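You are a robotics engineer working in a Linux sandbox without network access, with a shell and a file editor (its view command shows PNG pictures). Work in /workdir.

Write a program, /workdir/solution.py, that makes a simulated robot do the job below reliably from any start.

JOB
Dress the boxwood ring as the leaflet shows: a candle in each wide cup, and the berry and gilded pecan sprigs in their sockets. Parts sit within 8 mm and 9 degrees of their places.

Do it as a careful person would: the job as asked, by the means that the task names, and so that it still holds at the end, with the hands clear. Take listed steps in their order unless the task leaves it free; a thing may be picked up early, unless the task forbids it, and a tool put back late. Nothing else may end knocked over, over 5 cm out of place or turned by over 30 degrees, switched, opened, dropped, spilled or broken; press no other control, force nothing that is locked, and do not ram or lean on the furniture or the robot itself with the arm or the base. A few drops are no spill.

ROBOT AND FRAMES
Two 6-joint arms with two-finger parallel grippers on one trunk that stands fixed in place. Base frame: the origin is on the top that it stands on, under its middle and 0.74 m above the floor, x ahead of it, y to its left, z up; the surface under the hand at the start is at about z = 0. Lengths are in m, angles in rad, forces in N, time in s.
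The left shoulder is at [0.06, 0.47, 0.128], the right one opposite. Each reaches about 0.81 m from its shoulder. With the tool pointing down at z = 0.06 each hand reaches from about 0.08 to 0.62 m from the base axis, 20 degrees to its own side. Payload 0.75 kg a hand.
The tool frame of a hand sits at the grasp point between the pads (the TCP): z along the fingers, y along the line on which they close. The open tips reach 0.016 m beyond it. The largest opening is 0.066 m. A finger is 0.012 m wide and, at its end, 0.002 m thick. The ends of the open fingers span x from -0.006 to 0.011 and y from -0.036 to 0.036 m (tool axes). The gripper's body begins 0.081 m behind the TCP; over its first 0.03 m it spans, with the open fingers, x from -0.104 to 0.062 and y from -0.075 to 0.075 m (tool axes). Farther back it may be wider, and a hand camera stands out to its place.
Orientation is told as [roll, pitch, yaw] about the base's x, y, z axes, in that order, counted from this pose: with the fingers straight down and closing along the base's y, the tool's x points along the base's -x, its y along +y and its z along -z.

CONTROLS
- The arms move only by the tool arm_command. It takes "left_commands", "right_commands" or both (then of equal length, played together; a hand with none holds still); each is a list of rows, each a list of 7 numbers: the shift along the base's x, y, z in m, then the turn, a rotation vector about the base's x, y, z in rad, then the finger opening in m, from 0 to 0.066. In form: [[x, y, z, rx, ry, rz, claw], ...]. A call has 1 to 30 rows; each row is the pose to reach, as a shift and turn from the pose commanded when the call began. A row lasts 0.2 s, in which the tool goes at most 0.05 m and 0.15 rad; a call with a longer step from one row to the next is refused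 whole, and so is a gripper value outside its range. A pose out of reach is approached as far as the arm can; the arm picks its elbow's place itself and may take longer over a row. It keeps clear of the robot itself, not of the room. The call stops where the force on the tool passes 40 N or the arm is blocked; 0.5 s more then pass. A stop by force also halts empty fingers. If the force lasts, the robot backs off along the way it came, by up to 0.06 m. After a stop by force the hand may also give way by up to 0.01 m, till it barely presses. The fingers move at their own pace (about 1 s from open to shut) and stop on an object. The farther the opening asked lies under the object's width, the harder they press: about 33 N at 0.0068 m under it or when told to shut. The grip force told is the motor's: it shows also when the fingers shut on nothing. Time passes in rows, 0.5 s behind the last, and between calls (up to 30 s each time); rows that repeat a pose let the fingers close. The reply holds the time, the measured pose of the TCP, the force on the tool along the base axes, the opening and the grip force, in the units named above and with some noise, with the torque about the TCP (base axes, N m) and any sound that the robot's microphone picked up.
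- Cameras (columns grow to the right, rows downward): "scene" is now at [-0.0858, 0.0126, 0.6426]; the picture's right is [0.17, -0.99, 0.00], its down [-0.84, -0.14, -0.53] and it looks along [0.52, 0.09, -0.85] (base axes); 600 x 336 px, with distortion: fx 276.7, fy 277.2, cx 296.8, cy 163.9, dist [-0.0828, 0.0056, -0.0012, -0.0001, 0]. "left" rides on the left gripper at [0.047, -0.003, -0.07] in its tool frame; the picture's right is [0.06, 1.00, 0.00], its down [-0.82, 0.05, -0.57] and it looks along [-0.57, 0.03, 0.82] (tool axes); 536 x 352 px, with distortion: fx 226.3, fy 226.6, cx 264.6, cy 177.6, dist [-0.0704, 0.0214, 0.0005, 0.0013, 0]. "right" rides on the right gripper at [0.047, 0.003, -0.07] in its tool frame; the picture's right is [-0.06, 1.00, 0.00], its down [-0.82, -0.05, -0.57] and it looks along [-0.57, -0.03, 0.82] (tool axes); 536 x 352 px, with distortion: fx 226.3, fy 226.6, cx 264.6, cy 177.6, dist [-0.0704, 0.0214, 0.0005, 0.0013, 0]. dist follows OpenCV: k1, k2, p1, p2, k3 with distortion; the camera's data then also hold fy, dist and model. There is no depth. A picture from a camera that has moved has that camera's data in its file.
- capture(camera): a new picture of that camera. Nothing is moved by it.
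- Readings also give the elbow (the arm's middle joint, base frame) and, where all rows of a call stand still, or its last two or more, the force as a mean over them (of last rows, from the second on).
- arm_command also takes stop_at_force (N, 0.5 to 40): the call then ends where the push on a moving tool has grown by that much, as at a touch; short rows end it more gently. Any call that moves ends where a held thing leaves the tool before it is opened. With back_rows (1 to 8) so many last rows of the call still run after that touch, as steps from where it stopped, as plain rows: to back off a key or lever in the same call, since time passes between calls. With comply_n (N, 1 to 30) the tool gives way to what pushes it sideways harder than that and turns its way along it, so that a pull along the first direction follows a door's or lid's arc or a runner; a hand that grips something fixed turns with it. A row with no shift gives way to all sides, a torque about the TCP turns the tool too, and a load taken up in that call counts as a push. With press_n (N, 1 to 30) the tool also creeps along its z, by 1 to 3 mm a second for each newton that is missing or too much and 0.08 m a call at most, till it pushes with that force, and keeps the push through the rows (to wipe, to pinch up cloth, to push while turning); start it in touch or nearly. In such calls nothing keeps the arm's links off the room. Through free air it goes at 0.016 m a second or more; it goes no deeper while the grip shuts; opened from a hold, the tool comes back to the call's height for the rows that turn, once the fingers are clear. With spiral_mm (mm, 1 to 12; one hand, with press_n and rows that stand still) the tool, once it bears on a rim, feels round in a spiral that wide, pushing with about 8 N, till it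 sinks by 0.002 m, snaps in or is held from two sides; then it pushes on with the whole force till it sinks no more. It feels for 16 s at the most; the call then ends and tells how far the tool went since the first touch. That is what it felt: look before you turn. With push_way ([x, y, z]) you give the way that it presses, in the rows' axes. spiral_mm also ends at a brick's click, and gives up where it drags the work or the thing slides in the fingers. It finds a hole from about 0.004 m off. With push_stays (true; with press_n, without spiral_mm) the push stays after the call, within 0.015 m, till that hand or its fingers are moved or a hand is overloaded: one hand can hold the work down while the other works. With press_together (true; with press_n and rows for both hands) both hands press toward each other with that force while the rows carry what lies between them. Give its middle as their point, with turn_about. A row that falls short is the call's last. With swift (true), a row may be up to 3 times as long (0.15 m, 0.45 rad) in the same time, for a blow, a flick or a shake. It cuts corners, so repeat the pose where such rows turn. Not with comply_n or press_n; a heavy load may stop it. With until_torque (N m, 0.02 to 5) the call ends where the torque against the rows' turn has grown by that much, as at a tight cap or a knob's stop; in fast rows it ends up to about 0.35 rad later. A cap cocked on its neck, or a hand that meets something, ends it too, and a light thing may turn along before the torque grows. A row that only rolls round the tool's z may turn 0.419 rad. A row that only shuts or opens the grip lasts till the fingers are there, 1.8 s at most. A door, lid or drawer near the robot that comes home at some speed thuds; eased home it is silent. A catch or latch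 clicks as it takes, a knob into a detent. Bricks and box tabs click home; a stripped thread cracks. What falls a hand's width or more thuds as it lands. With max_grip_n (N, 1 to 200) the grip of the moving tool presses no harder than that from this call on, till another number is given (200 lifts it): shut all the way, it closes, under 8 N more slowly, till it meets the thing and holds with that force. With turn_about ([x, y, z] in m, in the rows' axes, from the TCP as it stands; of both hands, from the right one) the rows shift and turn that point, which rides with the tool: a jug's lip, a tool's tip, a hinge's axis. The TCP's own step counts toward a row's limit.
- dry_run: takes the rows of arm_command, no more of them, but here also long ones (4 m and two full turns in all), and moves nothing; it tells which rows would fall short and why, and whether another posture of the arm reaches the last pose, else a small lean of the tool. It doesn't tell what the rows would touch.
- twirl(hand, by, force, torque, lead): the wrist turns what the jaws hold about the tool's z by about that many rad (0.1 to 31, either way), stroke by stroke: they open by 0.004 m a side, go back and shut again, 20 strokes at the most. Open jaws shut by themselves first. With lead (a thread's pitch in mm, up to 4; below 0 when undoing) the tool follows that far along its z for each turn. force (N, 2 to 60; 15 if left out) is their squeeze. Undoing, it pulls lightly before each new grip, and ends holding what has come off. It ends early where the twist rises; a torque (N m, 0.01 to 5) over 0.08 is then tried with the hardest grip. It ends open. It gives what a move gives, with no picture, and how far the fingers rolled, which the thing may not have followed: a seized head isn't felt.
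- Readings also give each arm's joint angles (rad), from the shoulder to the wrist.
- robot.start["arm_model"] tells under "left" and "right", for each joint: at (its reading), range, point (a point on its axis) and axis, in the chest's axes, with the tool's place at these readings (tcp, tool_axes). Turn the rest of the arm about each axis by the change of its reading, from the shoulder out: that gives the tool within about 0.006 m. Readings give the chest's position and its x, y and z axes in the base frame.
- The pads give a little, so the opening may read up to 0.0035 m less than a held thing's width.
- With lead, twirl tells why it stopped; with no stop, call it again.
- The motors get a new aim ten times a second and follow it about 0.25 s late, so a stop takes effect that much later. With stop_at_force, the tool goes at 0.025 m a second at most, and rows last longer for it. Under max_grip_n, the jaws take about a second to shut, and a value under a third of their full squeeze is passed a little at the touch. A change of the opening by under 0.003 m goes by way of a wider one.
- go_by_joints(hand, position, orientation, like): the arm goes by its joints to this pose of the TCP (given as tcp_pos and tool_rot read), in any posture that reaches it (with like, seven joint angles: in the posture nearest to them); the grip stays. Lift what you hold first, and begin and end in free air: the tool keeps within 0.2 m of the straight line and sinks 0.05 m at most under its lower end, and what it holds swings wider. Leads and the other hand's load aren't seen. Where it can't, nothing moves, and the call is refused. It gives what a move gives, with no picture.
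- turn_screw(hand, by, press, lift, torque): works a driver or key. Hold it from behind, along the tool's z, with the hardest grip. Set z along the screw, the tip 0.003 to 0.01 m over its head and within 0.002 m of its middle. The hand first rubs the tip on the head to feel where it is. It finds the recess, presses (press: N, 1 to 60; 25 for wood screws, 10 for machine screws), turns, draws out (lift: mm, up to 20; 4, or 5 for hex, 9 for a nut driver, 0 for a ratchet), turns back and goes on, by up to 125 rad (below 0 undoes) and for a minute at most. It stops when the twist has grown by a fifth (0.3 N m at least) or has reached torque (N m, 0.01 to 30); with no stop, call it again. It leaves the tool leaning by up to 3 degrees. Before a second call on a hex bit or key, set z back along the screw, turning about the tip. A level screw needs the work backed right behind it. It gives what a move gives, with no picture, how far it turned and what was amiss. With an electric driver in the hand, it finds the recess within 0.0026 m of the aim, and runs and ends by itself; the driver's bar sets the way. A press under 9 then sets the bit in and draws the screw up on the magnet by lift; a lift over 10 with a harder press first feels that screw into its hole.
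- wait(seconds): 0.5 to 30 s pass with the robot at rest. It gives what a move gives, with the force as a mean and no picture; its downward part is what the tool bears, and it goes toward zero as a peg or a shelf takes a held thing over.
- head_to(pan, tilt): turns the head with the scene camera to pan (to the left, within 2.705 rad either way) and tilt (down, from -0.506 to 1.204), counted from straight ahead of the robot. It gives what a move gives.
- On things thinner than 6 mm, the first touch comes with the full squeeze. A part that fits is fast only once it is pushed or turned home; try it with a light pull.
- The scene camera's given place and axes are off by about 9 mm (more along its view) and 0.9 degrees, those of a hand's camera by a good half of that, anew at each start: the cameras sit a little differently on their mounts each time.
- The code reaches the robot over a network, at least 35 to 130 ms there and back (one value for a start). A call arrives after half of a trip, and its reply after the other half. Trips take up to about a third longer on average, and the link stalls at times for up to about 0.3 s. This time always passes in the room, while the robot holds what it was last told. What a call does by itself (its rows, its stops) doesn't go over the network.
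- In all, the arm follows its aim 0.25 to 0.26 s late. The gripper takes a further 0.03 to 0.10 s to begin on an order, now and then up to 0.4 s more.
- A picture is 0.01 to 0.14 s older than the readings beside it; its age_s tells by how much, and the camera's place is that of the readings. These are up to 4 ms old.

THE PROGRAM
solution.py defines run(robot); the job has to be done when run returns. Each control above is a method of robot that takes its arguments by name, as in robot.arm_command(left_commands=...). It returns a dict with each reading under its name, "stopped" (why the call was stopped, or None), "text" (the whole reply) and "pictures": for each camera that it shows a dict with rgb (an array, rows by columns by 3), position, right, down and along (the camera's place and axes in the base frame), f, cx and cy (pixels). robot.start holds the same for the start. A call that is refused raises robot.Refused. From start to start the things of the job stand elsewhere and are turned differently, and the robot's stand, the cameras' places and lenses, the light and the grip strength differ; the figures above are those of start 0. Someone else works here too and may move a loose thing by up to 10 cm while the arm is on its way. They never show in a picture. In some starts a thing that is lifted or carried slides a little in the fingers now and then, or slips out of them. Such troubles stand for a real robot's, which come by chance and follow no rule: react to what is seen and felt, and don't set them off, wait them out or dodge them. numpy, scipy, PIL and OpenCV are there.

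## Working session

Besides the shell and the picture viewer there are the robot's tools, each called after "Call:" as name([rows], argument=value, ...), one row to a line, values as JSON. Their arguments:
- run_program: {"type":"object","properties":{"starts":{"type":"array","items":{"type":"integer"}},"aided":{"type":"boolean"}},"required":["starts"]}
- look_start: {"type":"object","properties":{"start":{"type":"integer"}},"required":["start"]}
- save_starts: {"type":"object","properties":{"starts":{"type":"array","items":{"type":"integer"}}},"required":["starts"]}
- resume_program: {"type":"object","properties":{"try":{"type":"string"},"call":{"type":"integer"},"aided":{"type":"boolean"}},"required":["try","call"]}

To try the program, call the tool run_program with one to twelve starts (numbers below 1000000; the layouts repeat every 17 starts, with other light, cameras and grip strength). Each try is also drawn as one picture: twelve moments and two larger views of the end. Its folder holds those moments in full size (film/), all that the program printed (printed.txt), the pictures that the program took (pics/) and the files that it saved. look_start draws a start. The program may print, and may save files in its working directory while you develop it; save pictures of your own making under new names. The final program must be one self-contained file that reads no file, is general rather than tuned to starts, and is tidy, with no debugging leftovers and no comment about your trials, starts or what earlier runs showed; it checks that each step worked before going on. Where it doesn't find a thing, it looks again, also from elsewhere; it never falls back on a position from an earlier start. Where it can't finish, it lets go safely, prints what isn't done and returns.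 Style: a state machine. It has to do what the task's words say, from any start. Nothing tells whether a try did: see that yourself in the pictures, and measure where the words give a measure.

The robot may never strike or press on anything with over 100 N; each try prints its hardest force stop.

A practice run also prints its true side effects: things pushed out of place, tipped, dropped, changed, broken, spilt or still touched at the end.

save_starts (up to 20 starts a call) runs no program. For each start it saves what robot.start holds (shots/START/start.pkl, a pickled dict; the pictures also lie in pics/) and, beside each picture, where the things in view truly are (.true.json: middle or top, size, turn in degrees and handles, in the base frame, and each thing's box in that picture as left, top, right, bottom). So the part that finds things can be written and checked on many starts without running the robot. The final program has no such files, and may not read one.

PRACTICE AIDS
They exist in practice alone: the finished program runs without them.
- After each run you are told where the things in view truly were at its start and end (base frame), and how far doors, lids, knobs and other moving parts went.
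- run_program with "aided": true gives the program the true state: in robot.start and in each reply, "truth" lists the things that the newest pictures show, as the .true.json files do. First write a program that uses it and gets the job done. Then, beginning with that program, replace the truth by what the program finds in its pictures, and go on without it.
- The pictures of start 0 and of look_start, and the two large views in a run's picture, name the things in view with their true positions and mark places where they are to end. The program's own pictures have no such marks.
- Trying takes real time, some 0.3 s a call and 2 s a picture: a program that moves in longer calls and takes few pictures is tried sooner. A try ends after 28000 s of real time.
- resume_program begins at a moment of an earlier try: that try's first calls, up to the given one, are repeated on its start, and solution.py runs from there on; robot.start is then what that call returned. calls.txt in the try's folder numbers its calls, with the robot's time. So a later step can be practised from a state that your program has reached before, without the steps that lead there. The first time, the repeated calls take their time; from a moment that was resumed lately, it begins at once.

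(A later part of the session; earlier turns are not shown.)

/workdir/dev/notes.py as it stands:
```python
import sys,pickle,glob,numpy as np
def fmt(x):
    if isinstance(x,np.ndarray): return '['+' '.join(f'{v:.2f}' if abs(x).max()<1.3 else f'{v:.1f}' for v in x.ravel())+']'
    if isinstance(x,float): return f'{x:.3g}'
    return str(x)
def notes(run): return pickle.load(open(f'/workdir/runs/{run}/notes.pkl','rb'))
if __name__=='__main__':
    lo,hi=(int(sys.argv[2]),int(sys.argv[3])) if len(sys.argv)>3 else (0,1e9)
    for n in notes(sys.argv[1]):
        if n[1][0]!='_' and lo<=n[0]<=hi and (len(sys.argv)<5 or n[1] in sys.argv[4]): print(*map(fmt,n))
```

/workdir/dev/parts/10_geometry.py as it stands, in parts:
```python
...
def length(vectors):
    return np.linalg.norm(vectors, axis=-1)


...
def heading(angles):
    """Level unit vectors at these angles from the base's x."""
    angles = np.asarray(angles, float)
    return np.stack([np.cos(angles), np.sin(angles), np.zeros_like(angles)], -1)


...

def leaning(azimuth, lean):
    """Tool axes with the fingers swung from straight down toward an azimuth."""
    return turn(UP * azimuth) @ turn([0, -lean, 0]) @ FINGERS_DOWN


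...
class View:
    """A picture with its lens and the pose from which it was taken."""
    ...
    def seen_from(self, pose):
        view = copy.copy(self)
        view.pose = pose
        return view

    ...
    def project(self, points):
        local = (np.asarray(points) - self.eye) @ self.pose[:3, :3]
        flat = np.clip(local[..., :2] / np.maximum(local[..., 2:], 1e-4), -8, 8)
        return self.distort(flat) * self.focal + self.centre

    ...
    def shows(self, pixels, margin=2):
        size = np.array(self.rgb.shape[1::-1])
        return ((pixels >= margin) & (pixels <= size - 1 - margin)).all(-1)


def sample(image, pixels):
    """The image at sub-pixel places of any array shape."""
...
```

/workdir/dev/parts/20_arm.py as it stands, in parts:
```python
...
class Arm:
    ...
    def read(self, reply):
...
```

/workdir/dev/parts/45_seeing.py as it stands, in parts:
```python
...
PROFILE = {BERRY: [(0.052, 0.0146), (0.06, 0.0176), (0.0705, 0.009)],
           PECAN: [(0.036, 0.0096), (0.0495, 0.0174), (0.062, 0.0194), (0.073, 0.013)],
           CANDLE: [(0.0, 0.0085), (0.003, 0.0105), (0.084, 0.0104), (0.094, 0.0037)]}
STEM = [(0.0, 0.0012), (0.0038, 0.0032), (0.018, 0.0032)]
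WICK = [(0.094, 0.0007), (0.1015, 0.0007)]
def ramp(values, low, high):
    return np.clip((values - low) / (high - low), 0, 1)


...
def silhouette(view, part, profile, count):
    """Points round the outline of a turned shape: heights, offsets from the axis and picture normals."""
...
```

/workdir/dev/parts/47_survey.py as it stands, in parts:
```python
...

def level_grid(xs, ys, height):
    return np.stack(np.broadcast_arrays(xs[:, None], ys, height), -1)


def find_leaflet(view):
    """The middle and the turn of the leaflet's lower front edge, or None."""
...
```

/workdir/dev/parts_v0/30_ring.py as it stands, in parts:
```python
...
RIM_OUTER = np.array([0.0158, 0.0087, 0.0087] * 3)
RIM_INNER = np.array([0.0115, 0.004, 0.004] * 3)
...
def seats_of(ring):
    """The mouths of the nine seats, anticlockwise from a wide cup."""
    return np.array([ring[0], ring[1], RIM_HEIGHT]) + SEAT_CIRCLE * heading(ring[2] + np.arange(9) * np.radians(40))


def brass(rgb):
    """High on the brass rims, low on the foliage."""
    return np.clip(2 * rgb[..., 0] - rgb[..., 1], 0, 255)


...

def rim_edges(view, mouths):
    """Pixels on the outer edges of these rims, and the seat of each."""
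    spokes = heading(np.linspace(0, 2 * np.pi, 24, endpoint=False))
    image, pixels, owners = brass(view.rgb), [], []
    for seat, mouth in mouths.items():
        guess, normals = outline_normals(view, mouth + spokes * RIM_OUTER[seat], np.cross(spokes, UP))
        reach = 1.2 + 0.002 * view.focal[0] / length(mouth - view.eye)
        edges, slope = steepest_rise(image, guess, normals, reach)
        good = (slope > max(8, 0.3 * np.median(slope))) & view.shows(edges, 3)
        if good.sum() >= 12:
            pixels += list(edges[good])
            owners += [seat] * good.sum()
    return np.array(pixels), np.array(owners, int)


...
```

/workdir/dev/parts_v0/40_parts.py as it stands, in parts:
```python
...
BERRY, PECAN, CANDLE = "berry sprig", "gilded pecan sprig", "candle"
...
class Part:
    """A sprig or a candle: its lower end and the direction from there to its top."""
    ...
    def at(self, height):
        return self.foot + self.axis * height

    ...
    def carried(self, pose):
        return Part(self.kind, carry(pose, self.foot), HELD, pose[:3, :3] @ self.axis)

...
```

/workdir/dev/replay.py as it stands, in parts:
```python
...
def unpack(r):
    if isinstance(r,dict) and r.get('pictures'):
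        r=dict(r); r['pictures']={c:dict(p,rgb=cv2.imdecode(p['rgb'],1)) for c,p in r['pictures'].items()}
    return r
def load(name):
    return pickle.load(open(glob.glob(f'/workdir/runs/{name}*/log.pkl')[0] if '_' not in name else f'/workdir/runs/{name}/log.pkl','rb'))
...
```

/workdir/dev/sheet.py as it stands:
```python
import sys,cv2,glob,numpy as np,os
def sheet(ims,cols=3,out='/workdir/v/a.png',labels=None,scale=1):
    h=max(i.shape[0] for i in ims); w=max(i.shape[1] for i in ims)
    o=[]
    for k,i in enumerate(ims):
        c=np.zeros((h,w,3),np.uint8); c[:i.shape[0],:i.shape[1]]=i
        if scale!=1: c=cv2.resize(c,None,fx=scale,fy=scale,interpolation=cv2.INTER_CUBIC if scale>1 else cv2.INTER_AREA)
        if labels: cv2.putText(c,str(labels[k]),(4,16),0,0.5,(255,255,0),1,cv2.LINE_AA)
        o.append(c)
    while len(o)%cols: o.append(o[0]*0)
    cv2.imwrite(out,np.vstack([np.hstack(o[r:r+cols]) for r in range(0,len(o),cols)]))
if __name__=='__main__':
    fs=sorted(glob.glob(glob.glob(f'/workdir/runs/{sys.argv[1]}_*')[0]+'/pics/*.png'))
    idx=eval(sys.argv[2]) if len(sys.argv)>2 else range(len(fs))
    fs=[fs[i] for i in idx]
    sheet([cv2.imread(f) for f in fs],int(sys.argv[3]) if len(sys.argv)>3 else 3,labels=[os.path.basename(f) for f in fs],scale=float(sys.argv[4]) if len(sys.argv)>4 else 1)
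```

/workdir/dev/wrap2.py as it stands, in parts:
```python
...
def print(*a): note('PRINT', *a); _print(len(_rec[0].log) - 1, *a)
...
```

```bash
cd /workdir/dev; python notes.py 015_start0 0 110; python notes.py 015_start0 235 325; python - <<'EOF'
from replay import *
from sheet import sheet
ims=[]
for r,idx in(('015_start0',[323,345]),('015_start10',[401,682]),('015_start6',[284,567])):
    L=load(r); ims+=[list(unpack(L[i][2])['pictures'].values())[0]['rgb'][...,::-1] for i in idx]
sheet(ims,2)
EOF
```

```text
10 stock b 3 3
10 stock g 3 3
10 stock c 3 3
12 ring [1, 2, 3, 4, 5, 6] [12.5 -12.5 4.0] [255.5 5.5 -3.8]
14 ring [0, 1, 2, 3, 4, 5, 6, 7, 8] [-2.5 0.0 0.0] [265.3 8.8 -3.1]
16 ring [1, 2, 3, 5, 6, 7] [-1.25 0.00 0.00] [265.9 9.0 -3.1]
18 ring [1, 2, 3, 4, 5] [0.00 0.00 0.00] [271.4 11.0 -3.0]
20 ring [0, 1, 2, 3, 4, 5, 6, 7, 8] [0.00 -1.25 0.00] [271.7 11.0 -3.1]
22 ring [0, 1, 2, 3, 4, 5, 6, 7, 8] [0.00 -1.25 0.00] [273.2 11.3 -3.0]
26 ring [0, 1, 2, 3, 4, 5, 6, 7, 8] [-6.2 12.5 0.0] [259.6 7.1 -4.5]
28 ring [1, 2, 3, 4, 5, 6, 7, 8] [-1.25 1.25 0.00] [255.0 5.3 -5.1]
30 ring [2, 3, 4, 6, 7, 8] [0.00 0.00 0.00] [255.0 5.3 -5.1]
32 ring [4, 5, 6, 7, 8] [1.25 0.00 0.00] [253.1 4.7 -5.4]
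34 ring [0, 1, 2, 3, 4, 5, 6, 8] [2.5 -2.5 0.0] [253.0 4.6 -5.4]
36 ring [0, 1, 2, 4, 5, 6, 7, 8] [3.7 -3.8 0.0] [252.9 4.4 -5.5]
40 stock b 3 3
40 stock g 3 3
40 stock c 3 3
41 plan 1 53.5 0.52 57 [23.8 63.3]
43 part [-10.5 1.8 0.5] [0.93 0.93] [321.7 -391.1 8.5]
43 plan 1 53.5 0.52 57 [24.8 63.3]
45 part [-0.32 -0.57 -0.07] [0.93 0.93] [321.4 -391.7 8.4]
47 part [0.59 0.99 0.19] [0.92 0.92] [322.0 -390.7 8.6]
49 part [-0.13 0.15 -0.02] [0.86 0.86] [321.8 -390.5 8.6]
52 hold [3.3 -0.5 -0.7] [-0.4 1.8] [0.04 0.72] [0.64 0.80]
54 hold [-0.06 0.42 -0.28] [1.18 0.88] [0.59 0.77] [0.64 0.79]
54 ring [1, 2] [3.7 -5.0 1.4] [253.2 4.0 -5.7]
56 hold [-0.07 0.17 -0.30] [0.96 1.11] [0.61 0.78] [0.61 0.80]
56 ring [1, 2] [0.00 -1.25 0.00] [253.2 4.0 -5.6]
58 ins 0.011 [0.33 0.20 0.10] [1.2 1.4 1.5]
60 ins -0.002 [0.96 1.27 0.47] [-0.4 1.8 3.6]
64 ver 1 [0.47 -0.66 0.52] [0.92 0.92]
68 stock b 2 2
68 stock g 3 3
68 stock c 3 3
69 plan 4 53.5 0.52 57 [31.5 77.2]
71 part [-6.6 1.7 0.2] [0.92 0.92] [291.2 -323.1 8.2]
71 plan 4 53.5 0.52 57 [32.5 77.2]
73 part [-0.43 0.57 -0.01] [0.92 0.92] [290.7 -322.5 8.2]
75 part [0.99 0.96 -0.21] [0.91 0.91] [291.7 -321.5 8.0]
77 part [0.16 -0.07 0.02] [0.85 0.85] [291.9 -321.6 8.0]
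81 hold [0.2 1.1 -1.5] [2.4 -0.0] [0.39 0.81] [0.61 0.82]
84 hold [-0.19 -0.30 0.34] [0.38 -0.38] [0.67 0.83] [0.67 0.85]
84 ring [3, 4] [1.25 1.25 0.00] [253.4 4.4 -5.7]
86 hold [-0.17 -0.43 0.69] [-0.7 -1.6] [0.71 0.83] [0.72 0.85]
86 ring [4] [-1.2 -2.5 -0.5] [253.3 4.4 -5.7]
88 ins 0.011 [-0.0 1.2 2.1] [0.4 0.9 3.1]
90 ins -0.002 [0.8 1.8 1.6] [0.8 3.5 2.6]
94 ver 4 [0.7 -2.2 -0.0] [0.92 0.92]
98 stock b 1 1
98 stock g 3 3
98 stock c 3 3
99 plan 7 53.5 0.52 57 [46.4 62.9]
101 part [-2.5 2.5 0.6] [0.90 0.90] [260.0 -255.2 8.6]
101 plan 7 53.5 0.52 57 [47.1 62.9]
103 part [-0.33 -0.22 -0.60] [0.90 0.90] [259.7 -255.5 8.0]
105 part [-0.13 0.86 0.23] [0.90 0.90] [259.6 -254.6 8.2]
108 part [-0.81 -0.68 -0.24] [0.83 0.83] [258.8 -255.3 8.0]
236 ver 5 [1.2 -0.0 4.3] [0.73 0.73]
240 stock b 0 0
240 stock g 0 0
240 stock c 3 3
241 plan 6 52.3 0.52 70 [-63.5 -82.9]
243 part [2.4 -8.2 -0.6] [0.68 0.73] [291.0 321.5 7.4]
243 plan 6 52.3 0.52 70 [-64.7 -82.9]
245 part [0.19 0.25 -0.42] [0.72 0.77] [291.2 321.7 6.9]
247 part [0.40 -0.32 -0.75] [0.75 0.79] [291.6 321.4 6.2]
249 part [-0.01 -0.13 -0.41] [0.73 0.75] [291.6 321.3 5.8]
252 hold [-0.54 0.01 0.51] [0.39 0.07] [0.61 0.60] [0.69 0.76]
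254 hold [0.44 0.25 -0.48] [0.3 -2.1] [0.59 0.67] [0.72 0.81]
254 ring [6] [5.0 -5.0 -5.7] [253.6 4.2 -5.9]
256 hold [-0.15 -0.22 -0.14] [0.10 0.39] [0.70 0.79] [0.72 0.81]
256 ring [] [2.5 -1.3 -1.8] [253.6 4.2 -5.9]
258 ins 0.011 [-1.18 0.12 -0.35] [-0.5 -1.2 2.7]
260 ins -0.002 [-0.86 -0.43 0.68] [0.2 -0.6 4.3]
264 ver 6 [-0.5 -3.2 -3.4] [0.60 0.59]
268 stock b 0 0
268 stock g 0 0
268 stock c 2 2
269 plan 0 52.6 0.52 70 [-70.6 -51.6]
271 part [0.9 -7.0 -1.0] [0.66 0.71] [316.4 259.1 7.0]
271 plan 0 52.6 0.52 70 [-71.4 -51.6]
273 part [-0.09 0.00 -0.33] [0.69 0.70] [316.4 259.1 6.7]
275 part [0.42 0.08 -0.10] [0.72 0.76] [316.8 259.2 6.6]
277 part [0.50 -0.25 -0.39] [0.71 0.78] [317.3 258.9 6.2]
283 hold [-0.78 -0.03 -0.64] [0.74 0.03] [0.46 0.48] [0.64 0.70]
285 hold [0.33 0.20 -0.01] [-0.41 -0.04] [0.67 0.76] [0.70 0.79]
285 ring [0] [-1.2 10.0 -5.7] [253.1 4.4 -5.8]
287 hold [0.19 0.37 -0.02] [-0.40 -0.17] [0.67 0.77] [0.72 0.82]
287 ring [0] [0.0 2.5 -1.8] [253.1 4.4 -5.8]
294 ins 0.011 [-0.31 -0.52 1.14] [1.2 -0.6 2.8]
296 ins -0.002 [-0.10 -0.44 0.67] [-0.6 -0.1 4.1]
300 ver 0 [2.0 -2.3 -4.3] [0.67 0.73]
304 stock b 0 0
304 stock g 0 0
304 stock c 1 1
305 plan 3 53.2 0.52 70 [-67.5 -51.8]
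307 part [0.1 -4.1 -0.1] [0.68 0.74] [342.4 197.7 7.9]
307 plan 3 53.2 0.52 70 [-68.0 -51.8]
309 part [-0.21 -0.10 -0.19] [0.71 0.76] [342.2 197.6 7.7]
311 part [0.56 -0.26 -0.82] [0.71 0.79] [342.8 197.3 6.9]
313 part [0.32 -0.53 -0.79] [0.70 0.73] [343.1 196.8 6.1]
321 hold [-0.38 -0.27 -0.65] [1.12 -0.98] [0.54 0.53] [0.67 0.70]
323 hold [-0.09 0.55 0.69] [-1.14 0.66] [0.64 0.73] [0.72 0.82]
323 ring [] [7.5 3.8 5.7] [253.1 4.4 -5.8]
323 PRINT line_up: the seat is not where it was
```

View /workdir/v/a.png

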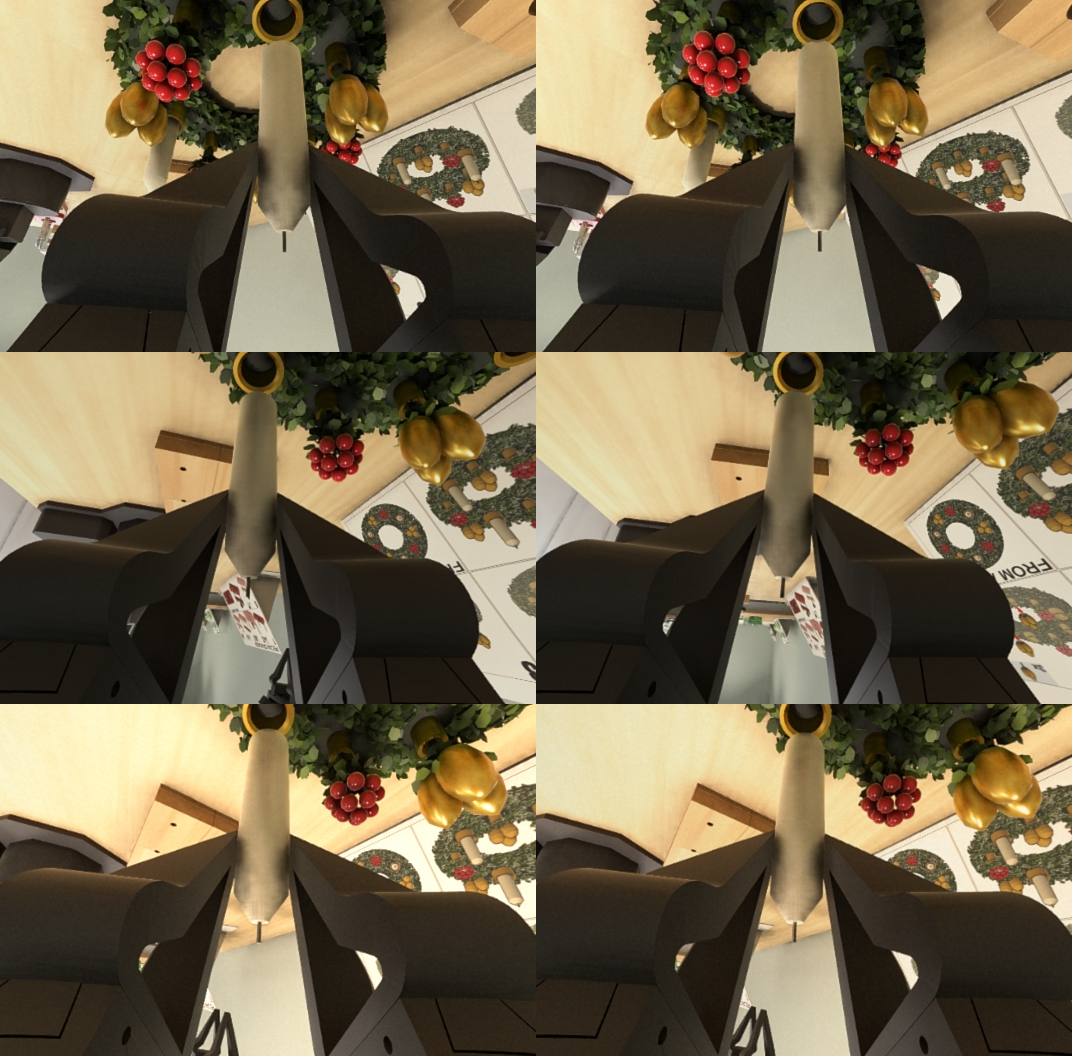

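```bash
cd /workdir/dev; python - <<'EOF'
def sub(f,a,b):
    s=open(f).read(); assert s.count(a)==1,(f,a,s.count(a)); open(f,'w').write(s.replace(a,b))
sub('parts/30_ring.py','def rim_edges','''def find_mouth(view, ring, seat, reach):
    """Where a seat's rim shows near its expected place, and the share of it that does; it may be partly hidden."""
    steps = np.arange(-reach, reach, 0.0007)
    mouths = seats_of(ring)[seat] + level_grid(steps, steps, 0.0).reshape(-1, 3)
    spokes, image = heading(np.linspace(0, 2 * np.pi, 24, endpoint=False)), np.log(brass(view.rgb) + 30)
    pixels = [view.project(mouths[:, None] + spokes * radius) for radius in
              (RIM_INNER[seat] - 0.0012, RIM_INNER[seat] + 0.0012, RIM_OUTER[seat] - 0.0012, RIM_OUTER[seat] + 0.0012)]
    hole, inner, outer, around = (sample(image, circle) for circle in pixels)
    share = (ramp(np.minimum(inner - hole, outer - around), 0.05, 0.4) * view.shows(pixels[3], 0)).mean(1)
    share = ndimage.gaussian_filter(share.reshape(len(steps), -1), 0.8)
    return mouths[share.argmax()], share.max()


def rim_edges''')
sub('parts/47_survey.py','''def level_grid(xs, ys, height):
    return np.stack(np.broadcast_arrays(xs[:, None], ys, height), -1)


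''','')
sub('parts/10_geometry.py','def leaning','''def level_grid(xs, ys, height):
    return np.stack(np.broadcast_arrays(xs[:, None], ys, height), -1)


def leaning''')
EOF
cat > d2.py <<'EOF'
from data import *
from notes import notes,fmt
import os,time,sys
def runs(*pre): return [os.path.basename(f) for p in pre for f in sorted(glob.glob(f'/workdir/runs/{p}*')) if os.path.exists(f+'/notes.pkl')]
mk=lambda p:p and Part(*p)
class Look:
    def __init__(s,run,L,n):
        s.run,s.L,s.i=run,L,n[0]
        if n[1]=='_head': s.side,s.pose='scene',n[2]
        else:
            s.side,s.pose,s.tool,h,p,s.seat,s.holding,s.ring,P,s.err=n[2:]; s.hold,s.part,s.parts=mk(h),mk(p),[mk(p) for p in P]
        s.truth=L[s.i][2].get('truth'); s.tags={}
    @property
    def view(s): return View(unpack(s.L[s.i][2])['pictures'][s.side]).seen_from(s.pose)
def looks(run):
    L=load(run); out={}
    for n in notes(run):
        if n[1] in('_look','_head'): out[n[0]]=Look(run,L,n)
        elif n[0] in out: out[n[0]].tags[n[1]]=n[2:]
    return out
def label(im,t,y=14): cv2.putText(im,str(t),(2,y),0,0.45,(255,255,0),1,cv2.LINE_AA); return im
def drawn(v,p):
    out=[]
    for prof in ([PROFILE[p.kind],STEM] if p.kind!=CANDLE else [PROFILE[p.kind],WICK]):
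        hh,o,n=silhouette(v,p,prof,50 if prof is PROFILE[p.kind] else 14); out.append(v.project(p.at(hh)+o))
    return np.vstack(out)
EOF
cat > t12.py <<'EOF'
from d2 import *
import collections
S=collections.defaultdict(list)
for r in runs('015'):
    for l in looks(r).values():
        if 'ring' in l.tags and 'hold' in l.tags:
            v=l.view; m,s=find_mouth(v,l.ring,l.seat,0.025); h=l.hold.carried(l.tool).foot[2]>0.068
            f=max(find_mouth(v,l.ring+[*d,0],l.seat,0.012)[1] for d in ((0.025,0),(-0.025,0),(0,0.025),(0,-0.025)))
            S[l.seat%3==0,h].append((s,length(m-seats_of(l.ring)[l.seat])*1e3,f,len(rim_edges(v,{l.seat:m})[0])))
for k,v in S.items(): print(k,len(v)); print(np.percentile(v,[0,10,50,100],axis=0).T)
EOF
python t12.py; python events.py 015 | cut -c1-260
```

```text
(False, np.True_) 18
[[ 0.7622  0.7929  0.8186  0.8788]
 [ 0.7071  1.0637  1.8358  4.9578]
 [ 0.1723  0.182   0.202   0.3038]
 [24.     24.     24.     24.    ]]
(False, np.False_) 18
[[ 0.6973  0.7309  0.7848  0.8381]
 [ 0.7071  1.3     1.9376  2.8636]
 [ 0.1657  0.1769  0.2106  0.3002]
 [24.     24.     24.     24.    ]]
(True, np.True_) 42
[[ 0.3469  0.3893  0.5108  0.6054]
 [ 0.2828  0.5385  0.7071  2.2627]
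 [ 0.1252  0.1549  0.1675  0.2065]
 [ 0.      0.     13.     17.    ]]
(True, np.False_) 2
[[ 0.6255  0.627   0.6328  0.6401]
 [ 1.0296  1.0483  1.1231  1.2166]
 [ 0.1791  0.1815  0.1915  0.204 ]
 [18.     18.     18.     18.    ]]
== 015_start0
== 015_start10
42 None None None None ["row 9 (row 9: the arm would meet the robot's body; short by 0.023 m and 0.0 rad; no clear posture reaches the last pose from here)"]
43 None None None None [" row 9 (row 9: the arm would meet the robot's body; short by 0.02 m and 0.0 rad; no clear posture reaches the last pose from here)"]
44 None None None None ["row 9 (row 9: the arm would meet the robot's body; short by 0.017 m and 0.0 rad; no clear posture reaches the last pose from here)"]
45 None None None None ["row 9 (row 9: the arm would meet the robot's body; short by 0.016 m and 0.0 rad; no clear posture reaches the last pose from here)"]
46 None None None None ["row 9 (row 9: the arm would meet the robot's body; short by 0.023 m and 0.0 rad; no clear posture reaches the last pose from here)"]
47 None None None None ['ow 8: joint 6 at its end (1 is at the shoulder); short by 0.003 m and 0.436 rad; no clear posture reaches the last pose from here)']
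48 None None None None ["row 9 (row 9: the arm would meet the robot's body; short by 0.032 m and 0.0 rad; no clear posture reaches the last pose from here)"]
49 None None None None ['ow 8: joint 6 at its end (1 is at the shoulder); short by 0.005 m and 0.506 rad; no clear posture reaches the last pose from here)']
50 None None None None ["row 9 (row 9: the arm would meet the robot's body; short by 0.029 m and 0.0 rad; no clear posture reaches the last pose from here)"]
51 None None None None ['row 7: joint 6 at its end (1 is at the shoulder); short by 0.006 m and 0.89 rad; no clear posture reaches the last pose from here)']
52 None None None None [" row 9 (row 9: the arm would meet the robot's body; short by 0.03 m and 0.0 rad; no clear posture reaches the last pose from here)"]
53 None None None None ['ow 7: joint 6 at its end (1 is at the shoulder); short by 0.006 m and 0.855 rad; no clear posture reaches the last pose from here)']
54 None None None None ['row 7: joint 6 at its end (1 is at the shoulder); short by 0.006 m and 0.82 rad; no clear posture reaches the last pose from here)']
91 None None None None ["row 9 (row 9: the arm would meet the robot's body; short by 0.023 m and 0.0 rad; no clear posture reaches the last pose from here)"]
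92 None None None None [" row 9 (row 9: the arm would meet the robot's body; short by 0.02 m and 0.0 rad; no clear posture reaches the last pose from here)"]
93 None None None None ["row 9 (row 9: the arm would meet the robot's body; short by 0.017 m and 0.0 rad; no clear posture reaches the last pose from here)"]
94 None None None None ["row 9 (row 9: the arm would meet the robot's body; short by 0.016 m and 0.0 rad; no clear posture reaches the last pose from here)"]
95 None None None None ["row 9 (row 9: the arm would meet the robot's body; short by 0.025 m and 0.0 rad; no clear posture reaches the last pose from here)"]
96 None None None None ['ow 8: joint 6 at its end (1 is at the shoulder); short by 0.003 m and 0.436 rad; no clear posture reaches the last pose from here)']
97 None None None None ["row 9 (row 9: the arm would meet the robot's body; short by 0.032 m and 0.0 rad; no clear posture reaches the last pose from here)"]
98 None None None None ['ow 8: joint 6 at its end (1 is at the shoulder); short by 0.005 m and 0.506 rad; no clear posture reaches the last pose from here)']
99 None None None None ["row 9 (row 9: the arm would meet the robot's body; short by 0.029 m and 0.0 rad; no clear posture reaches the last pose from here)"]
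100 None None None None ['ow 7: joint 6 at its end (1 is at the shoulder); short by 0.006 m and 0.873 rad; no clear posture reaches the last pose from here)']
101 None None None None [" row 9 (row 9: the arm would meet the robot's body; short by 0.03 m and 0.0 rad; no clear posture reaches the last pose from here)"]
102 None None None None ['ow 7: joint 6 at its end (1 is at the shoulder); short by 0.006 m and 0.855 rad; no clear posture reaches the last pose from here)']
103 None None None None ['row 7: joint 6 at its end (1 is at the shoulder); short by 0.006 m and 0.82 rad; no clear posture reaches the last pose from here)']
138 None None None None ['ow 8: joint 6 at its end (1 is at the shoulder); short by 0.004 m and 0.419 rad; no clear posture reaches the last pose from here)']
139 None None None None ['ow 7: joint 6 at its end (1 is at the shoulder); short by 0.006 m and 0.873 rad; no clear posture reaches the last pose from here)']
140 None None None None ["row 9 (row 9: the arm would meet the robot's body; short by 0.021 m and 0.0 rad; no clear posture reaches the last pose from here)"]
141 None None None None ['ow 7: joint 6 at its end (1 is at the shoulder); short by 0.007 m and 0.838 rad; no clear posture reaches the last pose from here)']
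142 None None None None ["row 9 (row 9: the arm would meet the robot's body; short by 0.024 m and 0.0 rad; no clear posture reaches the last pose from here)"]
143 None None None None ["row 9 (row 9: the arm would meet the robot's body; short by 0.017 m and 0.0 rad; no clear posture reaches the last pose from here)"]
144 None None None None ['row 7: joint 6 at its end (1 is at the shoulder); short by 0.006 m and 0.82 rad; no clear posture reaches the last pose from here)']
145 None None None None ["row 9 (row 9: the arm would meet the robot's body; short by 0.019 m and 0.0 rad; no clear posture reaches the last pose from here)"]
146 None None None None ["row 9 (row 9: the arm would meet the robot's body; short by 0.026 m and 0.0 rad; no clear posture reaches the last pose from here)"]
147 None None None None ["row 9 (row 9: the arm would meet the robot's body; short by 0.032 m and 0.0 rad; no clear posture reaches the last pose from here)"]
148 None None None None ['ow 8: joint 6 at its end (1 is at the shoulder); short by 0.004 m and 0.506 rad; no clear posture reaches the last pose from here)']
149 None None None None ["row 9 (row 9: the arm would meet the robot's body; short by 0.029 m and 0.0 rad; no clear posture reaches the last pose from here)"]
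150 None None None None ["row 9 (row 9: the arm would meet the robot's body; short by 0.036 m and 0.0 rad; no clear posture reaches the last pose from here)"]
151 None None None None ["row 9 (row 9: the arm would meet the robot's body; short by 0.033 m and 0.0 rad; no clear posture reaches the last pose from here)"]
152 None None None None ["row 9 (row 9: the arm would meet the robot's body; short by 0.029 m and 0.0 rad; no clear posture reaches the last pose from here)"]
153 None None None None ['ow 8: joint 6 at its end (1 is at the shoulder); short by 0.003 m and 0.384 rad; no clear posture reaches the last pose from here)']
154 None None None None ["row 9 (row 9: the arm would meet the robot's body; short by 0.025 m and 0.0 rad; no clear posture reaches the last pose from here)"]
155 None None None None ['ow 8: joint 6 at its end (1 is at the shoulder); short by 0.004 m and 0.454 rad; no clear posture reaches the last pose from here)']
156 None None None None ['ow 7: joint 6 at its end (1 is at the shoulder); short by 0.006 m and 0.855 rad; no clear posture reaches the last pose from here)']
157 None None None None ["row 9 (row 9: the arm would meet the robot's body; short by 0.022 m and 0.0 rad; no clear posture reaches the last pose from here)"]
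158 None None None None ["row 9 (row 9: the arm would meet the robot's body; short by 0.019 m and 0.0 rad; no clear posture reaches the last pose from here)"]
159 None None None None ['row 7: joint 6 at its end (1 is at the shoulder); short by 0.006 m and 0.82 rad; no clear posture reaches the last pose from here)']
160 None None None None ["row 9 (row 9: the arm would meet the robot's body; short by 0.017 m and 0.0 rad; no clear posture reaches the last pose from here)"]
161 None None None None ['ow 7: joint 6 at its end (1 is at the shoulder); short by 0.006 m and 0.803 rad; no clear posture reaches the last pose from here)']
162 None None None None ["row 9 (row 9: the arm would meet the robot's body; short by 0.019 m and 0.0 rad; no clear posture reaches the last pose from here)"]
163 None None None None ["row 9 (row 9: the arm would meet the robot's body; short by 0.029 m and 0.0 rad; no clear posture reaches the last pose from here)"]
164 None None None None ['row 7: joint 6 at its end (1 is at the shoulder); short by 0.007 m and 0.89 rad; no clear posture reaches the last pose from here)']
165 None None None None ['ow 7: joint 6 at its end (1 is at the shoulder); short by 0.006 m and 0.873 rad; no clear posture reaches the last pose from here)']
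166 None None None None ['row 7: joint 6 at its end (1 is at the shoulder); short by 0.006 m and 0.82 rad; no clear posture reaches the last pose from here)']
167 None None None None ['ow 7: joint 6 at its end (1 is at the shoulder); short by 0.006 m and 0.785 rad; no clear posture reaches the last pose from here)']
168 None None None None ["row 9 (row 9: the arm would meet the robot's body; short by 0.018 m and 0.0 rad; no clear posture reaches the last pose from here)"]
169 None None None None ['ow 8: joint 6 at its end (1 is at the shoulder); short by 0.005 m and 0.454 rad; no clear posture reaches the last pose from here)']
170 None None None None ["row 9 (row 9: the arm would meet the robot's body; short by 0.021 m and 0.0 rad; no clear posture reaches the last pose from here)"]
171 None None None None ["row 9 (row 9: the arm would meet the robot's body; short by 0.017 m and 0.0 rad; no clear posture reaches the last pose from here)"]
172 None None None None ["row 9 (row 9: the arm would meet the robot's body; short by 0.026 m and 0.0 rad; no clear posture reaches the last pose from here)"]
173 None None None None ["row 9 (row 9: the arm would meet the robot's body; short by 0.014 m and 0.0 rad; no clear posture reaches the last pose from here)"]
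174 None None None None ["row 9 (row 9: the arm would meet the robot's body; short by 0.027 m and 0.0 rad; no clear posture reaches the last pose from here)"]
175 None None None None ['ow 8: joint 6 at its end (1 is at the shoulder); short by 0.005 m and 0.559 rad; no clear posture reaches the last pose from here)']
176 None None None None ["row 9 (row 9: the arm would meet the robot's body; short by 0.036 m and 0.0 rad; no clear posture reaches the last pose from here)"]
177 None None None None ["row 9 (row 9: the arm would meet the robot's body; short by 0.042 m and 0.0 rad; no clear posture reaches the last pose from here)"]
178 None None None None ["row 9 (row 9: the arm would meet the robot's body; short by 0.031 m and 0.0 rad; no clear posture reaches the last pose from here)"]
179 None None None None [" row 9 (row 9: the arm would meet the robot's body; short by 0.03 m and 0.0 rad; no clear posture reaches the last pose from here)"]
180 None None None None ["row 9 (row 9: the arm would meet the robot's body; short by 0.029 m and 0.0 rad; no clear posture reaches the last pose from here)"]
181 None None None None ['ow 8: joint 6 at its end (1 is at the shoulder); short by 0.004 m and 0.401 rad; no clear posture reaches the last pose from here)']
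182 None None None None ["row 9 (row 9: the arm would meet the robot's body; short by 0.024 m and 0.0 rad; no clear posture reaches the last pose from here)"]
183 None None None None ["row 9 (row 9: the arm would meet the robot's body; short by 0.023 m and 0.0 rad; no clear posture reaches the last pose from here)"]
184 None None None None ['ow 7: joint 6 at its end (1 is at the shoulder); short by 0.006 m and 0.873 rad; no clear posture reaches the last pose from here)']
185 None None None None ['ow 7: joint 6 at its end (1 is at the shoulder); short by 0.006 m and 0.838 rad; no clear posture reaches the last pose from here)']
186 None None None None [" row 9 (row 9: the arm would meet the robot's body; short by 0.02 m and 0.0 rad; no clear posture reaches the last pose from here)"]
187 None None None None ["row 9 (row 9: the arm would meet the robot's body; short by 0.017 m and 0.0 rad; no clear posture reaches the last pose from here)"]
188 None None None None ["row 9 (row 9: the arm would meet the robot's body; short by 0.019 m and 0.0 rad; no clear posture reaches the last pose from here)"]
189 None None None None ['ow 7: joint 6 at its end (1 is at the shoulder); short by 0.006 m and 0.803 rad; no clear posture reaches the last pose from here)']
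190 None None None None ["row 9 (row 9: the arm would meet the robot's body; short by 0.033 m and 0.0 rad; no clear posture reaches the last pose from here)"]
191 None None None None ["row 9 (row 9: the arm would meet the robot's body; short by 0.028 m and 0.0 rad; no clear posture reaches the last pose from here)"]
192 None None None None ['ow 8: joint 6 at its end (1 is at the shoulder); short by 0.004 m and 0.471 rad; no clear posture reaches the last pose from here)']
193 None None None None [" row 9 (row 9: the arm would meet the robot's body; short by 0.03 m and 0.0 rad; no clear posture reaches the last pose from here)"]
196 None None None None ['ow 5: joint 6 at its end (1 is at the shoulder); short by 0.001 m and 2.967 rad; no clear posture reaches the last pose from here)']
197 None None None None [" row 9 (row 9: the arm would meet the robot's body; short by 0.02 m and 0.0 rad; no clear posture reaches the last pose from here)"]
198 None None None None [" row 9 (row 9: the arm would meet the robot's body; short by 0.02 m and 0.0 rad; no clear posture reaches the last pose from here)"]
199 None None None None ['row 5: joint 6 at its end (1 is at the shoulder); short by 0.002 m and 2.95 rad; no clear posture reaches the last pose from here)']
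200 None None None None ['ow 5: joint 6 at its end (1 is at the shoulder); short by 0.001 m and 2.915 rad; no clear posture reaches the last pose from here)']
201 None None None None ["row 9 (row 9: the arm would meet the robot's body; short by 0.017 m and 0.0 rad; no clear posture reaches the last pose from here)"]
202 None None None None ["row 9 (row 9: the arm would meet the robot's body; short by 0.011 m and 0.0 rad; no clear posture reaches the last pose from here)"]
203 None None None None ["row 9 (row 9: the arm would meet the robot's body; short by 0.034 m and 0.0 rad; no clear posture reaches the last pose from here)"]
204 None None None None ["row 9 (row 9: the arm would meet the robot's body; short by 0.032 m and 0.0 rad; no clear posture reaches the last pose from here)"]
205 None None None None ["row 9 (row 9: the arm would meet the robot's body; short by 0.024 m and 0.0 rad; no clear posture reaches the last pose from here)"]
206 None None None None ['ow 6: joint 6 at its end (1 is at the shoulder); short by 0.002 m and 2.199 rad; no clear posture reaches the last pose from here)']
207 None None None None ["row 9 (row 9: the arm would meet the robot's body; short by 0.031 m and 0.0 rad; no clear posture reaches the last pose from here)"]
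208 None None None None ["row 9 (row 9: the arm would meet the robot's body; short by 0.027 m and 0.0 rad; no clear posture reaches the last pose from here)"]
209 None None None None [" row 9 (row 9: the arm would meet the robot's body; short by 0.02 m and 0.0 rad; no clear posture reaches the last pose from here)"]
210 None None None None ['ow 5: joint 6 at its end (1 is at the shoulder); short by 0.002 m and 2.967 rad; no clear posture reaches the last pose from here)']
211 None None None None ["row 9 (row 9: the arm would meet the robot's body; short by 0.017 m and 0.0 rad; no clear posture reaches the last pose from here)"]
212 None None None None ['row 5: joint 6 at its end (1 is at the shoulder); short by 0.002 m and 2.95 rad; no clear posture reaches the last pose from here)']
213 None None None None ['ow 5: joint 6 at its end (1 is at the shoulder); short by 0.002 m and 2.897 rad; no clear posture reaches the last pose from here)']
214 None None None None ["row 9 (row 9: the arm would meet the robot's body; short by 0.016 m and 0.0 rad; no clear posture reaches the last pose from here)"]
215 None None None None [' no clear posture reaches the last pose from here; it does with the tool turned by [0.384, 0.279, -0.209] rad about the base axes)']
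216 None None None None ['ow 5: joint 6 at its end (1 is at the shoulder); short by 0.001 m and 2.967 rad; no clear posture reaches the last pose from here)']
217 None None None None ['ow 6: joint 6 at its end (1 is at the shoulder); short by 0.001 m and 2.164 rad; no clear posture reaches the last pose from here)']
218 None None None None ['ow 5: joint 6 at its end (1 is at the shoulder); short by 0.001 m and 2.915 rad; no clear posture reaches the last pose from here)']
219 None None None None ["row 9 (row 9: the arm would meet the robot's body; short by 0.017 m and 0.0 rad; no clear posture reaches the last pose from here)"]
220 None None None None ['ow 5: joint 6 at its end (1 is at the shoulder); short by 0.001 m and 2.897 rad; no clear posture reaches the last pose from here)']
221 None None None None ["row 9 (row 9: the arm would meet the robot's body; short by 0.016 m and 0.0 rad; no clear posture reaches the last pose from here)"]
222 None None None None [" row 9 (row 9: the arm would meet the robot's body; short by 0.02 m and 0.0 rad; no clear posture reaches the last pose from here)"]
223 None None None None ['ow 5: joint 6 at its end (1 is at the shoulder); short by 0.001 m and 2.862 rad; no clear posture reaches the last pose from here)']
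224 None None None None ["row 9 (row 9: the arm would meet the robot's body; short by 0.012 m and 0.0 rad; no clear posture reaches the last pose from here)"]
225 None None None None ["row 9 (row 9: the arm would meet the robot's body; short by 0.034 m and 0.0 rad; no clear posture reaches the last pose from here)"]
226 None None None None ["row 9 (row 9: the arm would meet the robot's body; short by 0.031 m and 0.0 rad; no clear posture reaches the last pose from here)"]
227 None None None None ["row 9 (row 9: the arm would meet the robot's body; short by 0.039 m and 0.0 rad; no clear posture reaches the last pose from here)"]
228 None None None None ["row 9 (row 9: the arm would meet the robot's body; short by 0.028 m and 0.0 rad; no clear posture reaches the last pose from here)"]
229 None None None None ["row 9 (row 9: the arm would meet the robot's body; short by 0.025 m and 0.0 rad; no clear posture reaches the last pose from here)"]
230 None None None None ["row 9 (row 9: the arm would meet the robot's body; short by 0.033 m and 0.0 rad; no clear posture reaches the last pose from here)"]
231 None None None None ["row 9 (row 9: the arm would meet the robot's body; short by 0.032 m and 0.0 rad; no clear posture reaches the last pose from here)"]
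232 None None None None ["row 9 (row 9: the arm would meet the robot's body; short by 0.024 m and 0.0 rad; no clear posture reaches the last pose from here)"]
233 None None None None ['ow 5: joint 6 at its end (1 is at the shoulder); short by 0.002 m and 2.967 rad; no clear posture reaches the last pose from here)']
234 None None None None ["row 9 (row 9: the arm would meet the robot's body; short by 0.021 m and 0.0 rad; no clear posture reaches the last pose from here)"]
235 None None None None ['ow 6: joint 6 at its end (1 is at the shoulder); short by 0.001 m and 2.217 rad; no clear posture reaches the last pose from here)']
236 None None None None ['row 5: joint 6 at its end (1 is at the shoulder); short by 0.002 m and 2.95 rad; no clear posture reaches the last pose from here)']
237 None None None None ["row 9 (row 9: the arm would meet the robot's body; short by 0.018 m and 0.0 rad; no clear posture reaches the last pose from here)"]
238 None None None None ['ow 5: joint 6 at its end (1 is at the shoulder); short by 0.001 m and 2.915 rad; no clear posture reaches the last pose from here)']
239 None None None None ["row 9 (row 9: the arm would meet the robot's body; short by 0.016 m and 0.0 rad; no clear posture reaches the last pose from here)"]
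240 None None None None ["row 9 (row 9: the arm would meet the robot's body; short by 0.032 m and 0.0 rad; no clear posture reaches the last pose from here)"]
241 None None None None [' no clear posture reaches the last pose from here; it does with the tool turned by [0.384, 0.297, -0.192] rad about the base axes)']
272 None None None None ["row 9 (row 9: the arm would meet the robot's body; short by 0.026 m and 0.0 rad; no clear posture reaches the last pose from here)"]
273 None None None None [' no clear posture reaches the last pose from here; it does with the tool turned by [-0.471, 0.122, 0.175] rad about the base axes)']
274 None None None None [' no clear posture reaches the last pose from here; it does with the tool turned by [-0.489, 0.052, 0.175] rad about the base axes)']
275 None None None None [' no clear posture reaches the last pose from here; it does with the tool turned by [-0.157, 0.175, 0.122] rad about the base axes)']
310 None None None None ["row 9 (row 9: the arm would meet the robot's body; short by 0.026 m and 0.0 rad; no clear posture reaches the last pose from here)"]
311 None None None None [' no clear posture reaches the last pose from here; it does with the tool turned by [-0.209, 0.419, 0.244] rad about the base axes)']
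312 None None None None [' no clear posture reaches the last pose from here; it does with the tool turned by [-0.489, 0.052, 0.175] rad about the base axes)']
313 None None None None [' no clear posture reaches the last pose from here; it does with the tool turned by [-0.157, 0.175, 0.122] rad about the base axes)']
316 None None None None [' no clear posture reaches the last pose from here; it does with the tool turned by [-0.454, 0.175, 0.175] rad about the base axes)']
317 None None None None [' no clear posture reaches the last pose from here; it does with the tool turned by [-0.471, 0.122, 0.175] rad about the base axes)']
318 None None None None [' no clear posture reaches the last pose from here; it does with the tool turned by [-0.244, 0.017, 0.087] rad about the base axes)']
385 None None None None ['ow 8: joint 6 at its end (1 is at the shoulder); short by 0.006 m and 0.768 rad; another posture of the arm reaches the last pose)']
386 None None None None ['ow 8: joint 6 at its end (1 is at the shoulder); short by 0.005 m and 0.681 rad; another posture of the arm reaches the last pose)']
616 690.0 [0.934, 0.143, 0.0, 1.496, 0.246, 1.384, -1.059] [0.1209, 0.3879, 0.416] [0.2745, 0.0997, 0.2035] ['stopped in row 5 (left hand): the held thing left the tool; the commanded pose is now the measured one']
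== 015_start6
42 None None None None ["row 9 (row 9: the arm would meet the robot's body; short by 0.022 m and 0.0 rad; no clear posture reaches the last pose from here)"]
43 None None None None ["row 9 (row 9: the arm would meet the robot's body; short by 0.019 m and 0.0 rad; no clear posture reaches the last pose from here)"]
44 None None None None ["row 9 (row 9: the arm would meet the robot's body; short by 0.019 m and 0.0 rad; no clear posture reaches the last pose from here)"]
45 None None None None ["row 9 (row 9: the arm would meet the robot's body; short by 0.023 m and 0.0 rad; no clear posture reaches the last pose from here)"]
46 None None None None ["row 9 (row 9: the arm would meet the robot's body; short by 0.015 m and 0.0 rad; no clear posture reaches the last pose from here)"]
47 None None None None ["row 9 (row 9: the arm would meet the robot's body; short by 0.017 m and 0.0 rad; no clear posture reaches the last pose from here)"]
48 None None None None ["row 9 (row 9: the arm would meet the robot's body; short by 0.012 m and 0.0 rad; no clear posture reaches the last pose from here)"]
83 None None None None ["row 9 (row 9: the arm would meet the robot's body; short by 0.022 m and 0.0 rad; no clear posture reaches the last pose from here)"]
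84 None None None None ["row 9 (row 9: the arm would meet the robot's body; short by 0.019 m and 0.0 rad; no clear posture reaches the last pose from here)"]
85 None None None None ["row 9 (row 9: the arm would meet the robot's body; short by 0.019 m and 0.0 rad; no clear posture reaches the last pose from here)"]
86 None None None None ["row 9 (row 9: the arm would meet the robot's body; short by 0.025 m and 0.0 rad; no clear posture reaches the last pose from here)"]
87 None None None None ["row 9 (row 9: the arm would meet the robot's body; short by 0.015 m and 0.0 rad; no clear posture reaches the last pose from here)"]
88 None None None None ["row 9 (row 9: the arm would meet the robot's body; short by 0.017 m and 0.0 rad; no clear posture reaches the last pose from here)"]
89 None None None None ["row 9 (row 9: the arm would meet the robot's body; short by 0.012 m and 0.0 rad; no clear posture reaches the last pose from here)"]
118 None None None None ["row 9 (row 9: the arm would meet the robot's body; short by 0.029 m and 0.0 rad; no clear posture reaches the last pose from here)"]
119 None None None None ["row 9 (row 9: the arm would meet the robot's body; short by 0.025 m and 0.0 rad; no clear posture reaches the last pose from here)"]
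120 None None None None [" row 9 (row 9: the arm would meet the robot's body; short by 0.03 m and 0.0 rad; no clear posture reaches the last pose from here)"]
121 None None None None ["row 9 (row 9: the arm would meet the robot's body; short by 0.023 m and 0.0 rad; no clear posture reaches the last pose from here)"]
122 None None None None ["row 9 (row 9: the arm would meet the robot's body; short by 0.021 m and 0.0 rad; no clear posture reaches the last pose from here)"]
123 None None None None ["row 9 (row 9: the arm would meet the robot's body; short by 0.021 m and 0.0 rad; no clear posture reaches the last pose from here)"]
124 None None None None ["row 9 (row 9: the arm would meet the robot's body; short by 0.036 m and 0.0 rad; no clear posture reaches the last pose from here)"]
125 None None None None ["row 9 (row 9: the arm would meet the robot's body; short by 0.017 m and 0.0 rad; no clear posture reaches the last pose from here)"]
126 None None None None ["row 9 (row 9: the arm would meet the robot's body; short by 0.015 m and 0.0 rad; no clear posture reaches the last pose from here)"]
127 None None None None ["row 9 (row 9: the arm would meet the robot's body; short by 0.012 m and 0.0 rad; no clear posture reaches the last pose from here)"]
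130 None None None None ['row 7: joint 6 at its end (1 is at the shoulder); short by 0.002 m and 1.85 rad; no clear posture reaches the last pose from here)']
131 None None None None ['ow 7: joint 6 at its end (1 is at the shoulder); short by 0.001 m and 1.763 rad; no clear posture reaches the last pose from here)']
132 None None None None ["row 9 (row 9: the arm would meet the robot's body; short by 0.022 m and 0.0 rad; no clear posture reaches the last pose from here)"]
133 None None None None ['ow 6: joint 6 at its end (1 is at the shoulder); short by 0.002 m and 2.409 rad; no clear posture reaches the last pose from here)']
134 None None None None ["row 9 (row 9: the arm would meet the robot's body; short by 0.018 m and 0.0 rad; no clear posture reaches the last pose from here)"]
135 None None None None ['ow 6: joint 6 at its end (1 is at the shoulder); short by 0.001 m and 2.339 rad; no clear posture reaches the last pose from here)']
136 None None None None ['ow 7: joint 6 at its end (1 is at the shoulder); short by 0.001 m and 1.955 rad; no clear posture reaches the last pose from here)']
137 None None None None ["row 9 (row 9: the arm would meet the robot's body; short by 0.014 m and 0.0 rad; no clear posture reaches the last pose from here)"]
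138 None None None None ['ow 6: joint 6 at its end (1 is at the shoulder); short by 0.001 m and 2.269 rad; no clear posture reaches the last pose from here)']
139 None None None None ["row 9 (row 9: the arm would meet the robot's body; short by 0.025 m and 0.0 rad; no clear posture reaches the last pose from here)"]
140 None None None None ['ow 7: joint 6 at its end (1 is at the shoulder); short by 0.002 m and 2.077 rad; no clear posture reaches the last pose from here)']
141 None None None None ['no clear posture reaches the last pose from here; it does with the tool turned by [-0.401, -0.279, 0.175] rad about the base axes)']
509 719.9 [0.705, -0.11, 0.0, 1.665, 0.009, 1.375, 0.012] [0.0797, 0.453, 0.433] [0.3392, 0.2297, 0.2422] ['stopped in row 8 (left hand): the held thing left the tool; the commanded pose is now the measured one']
```

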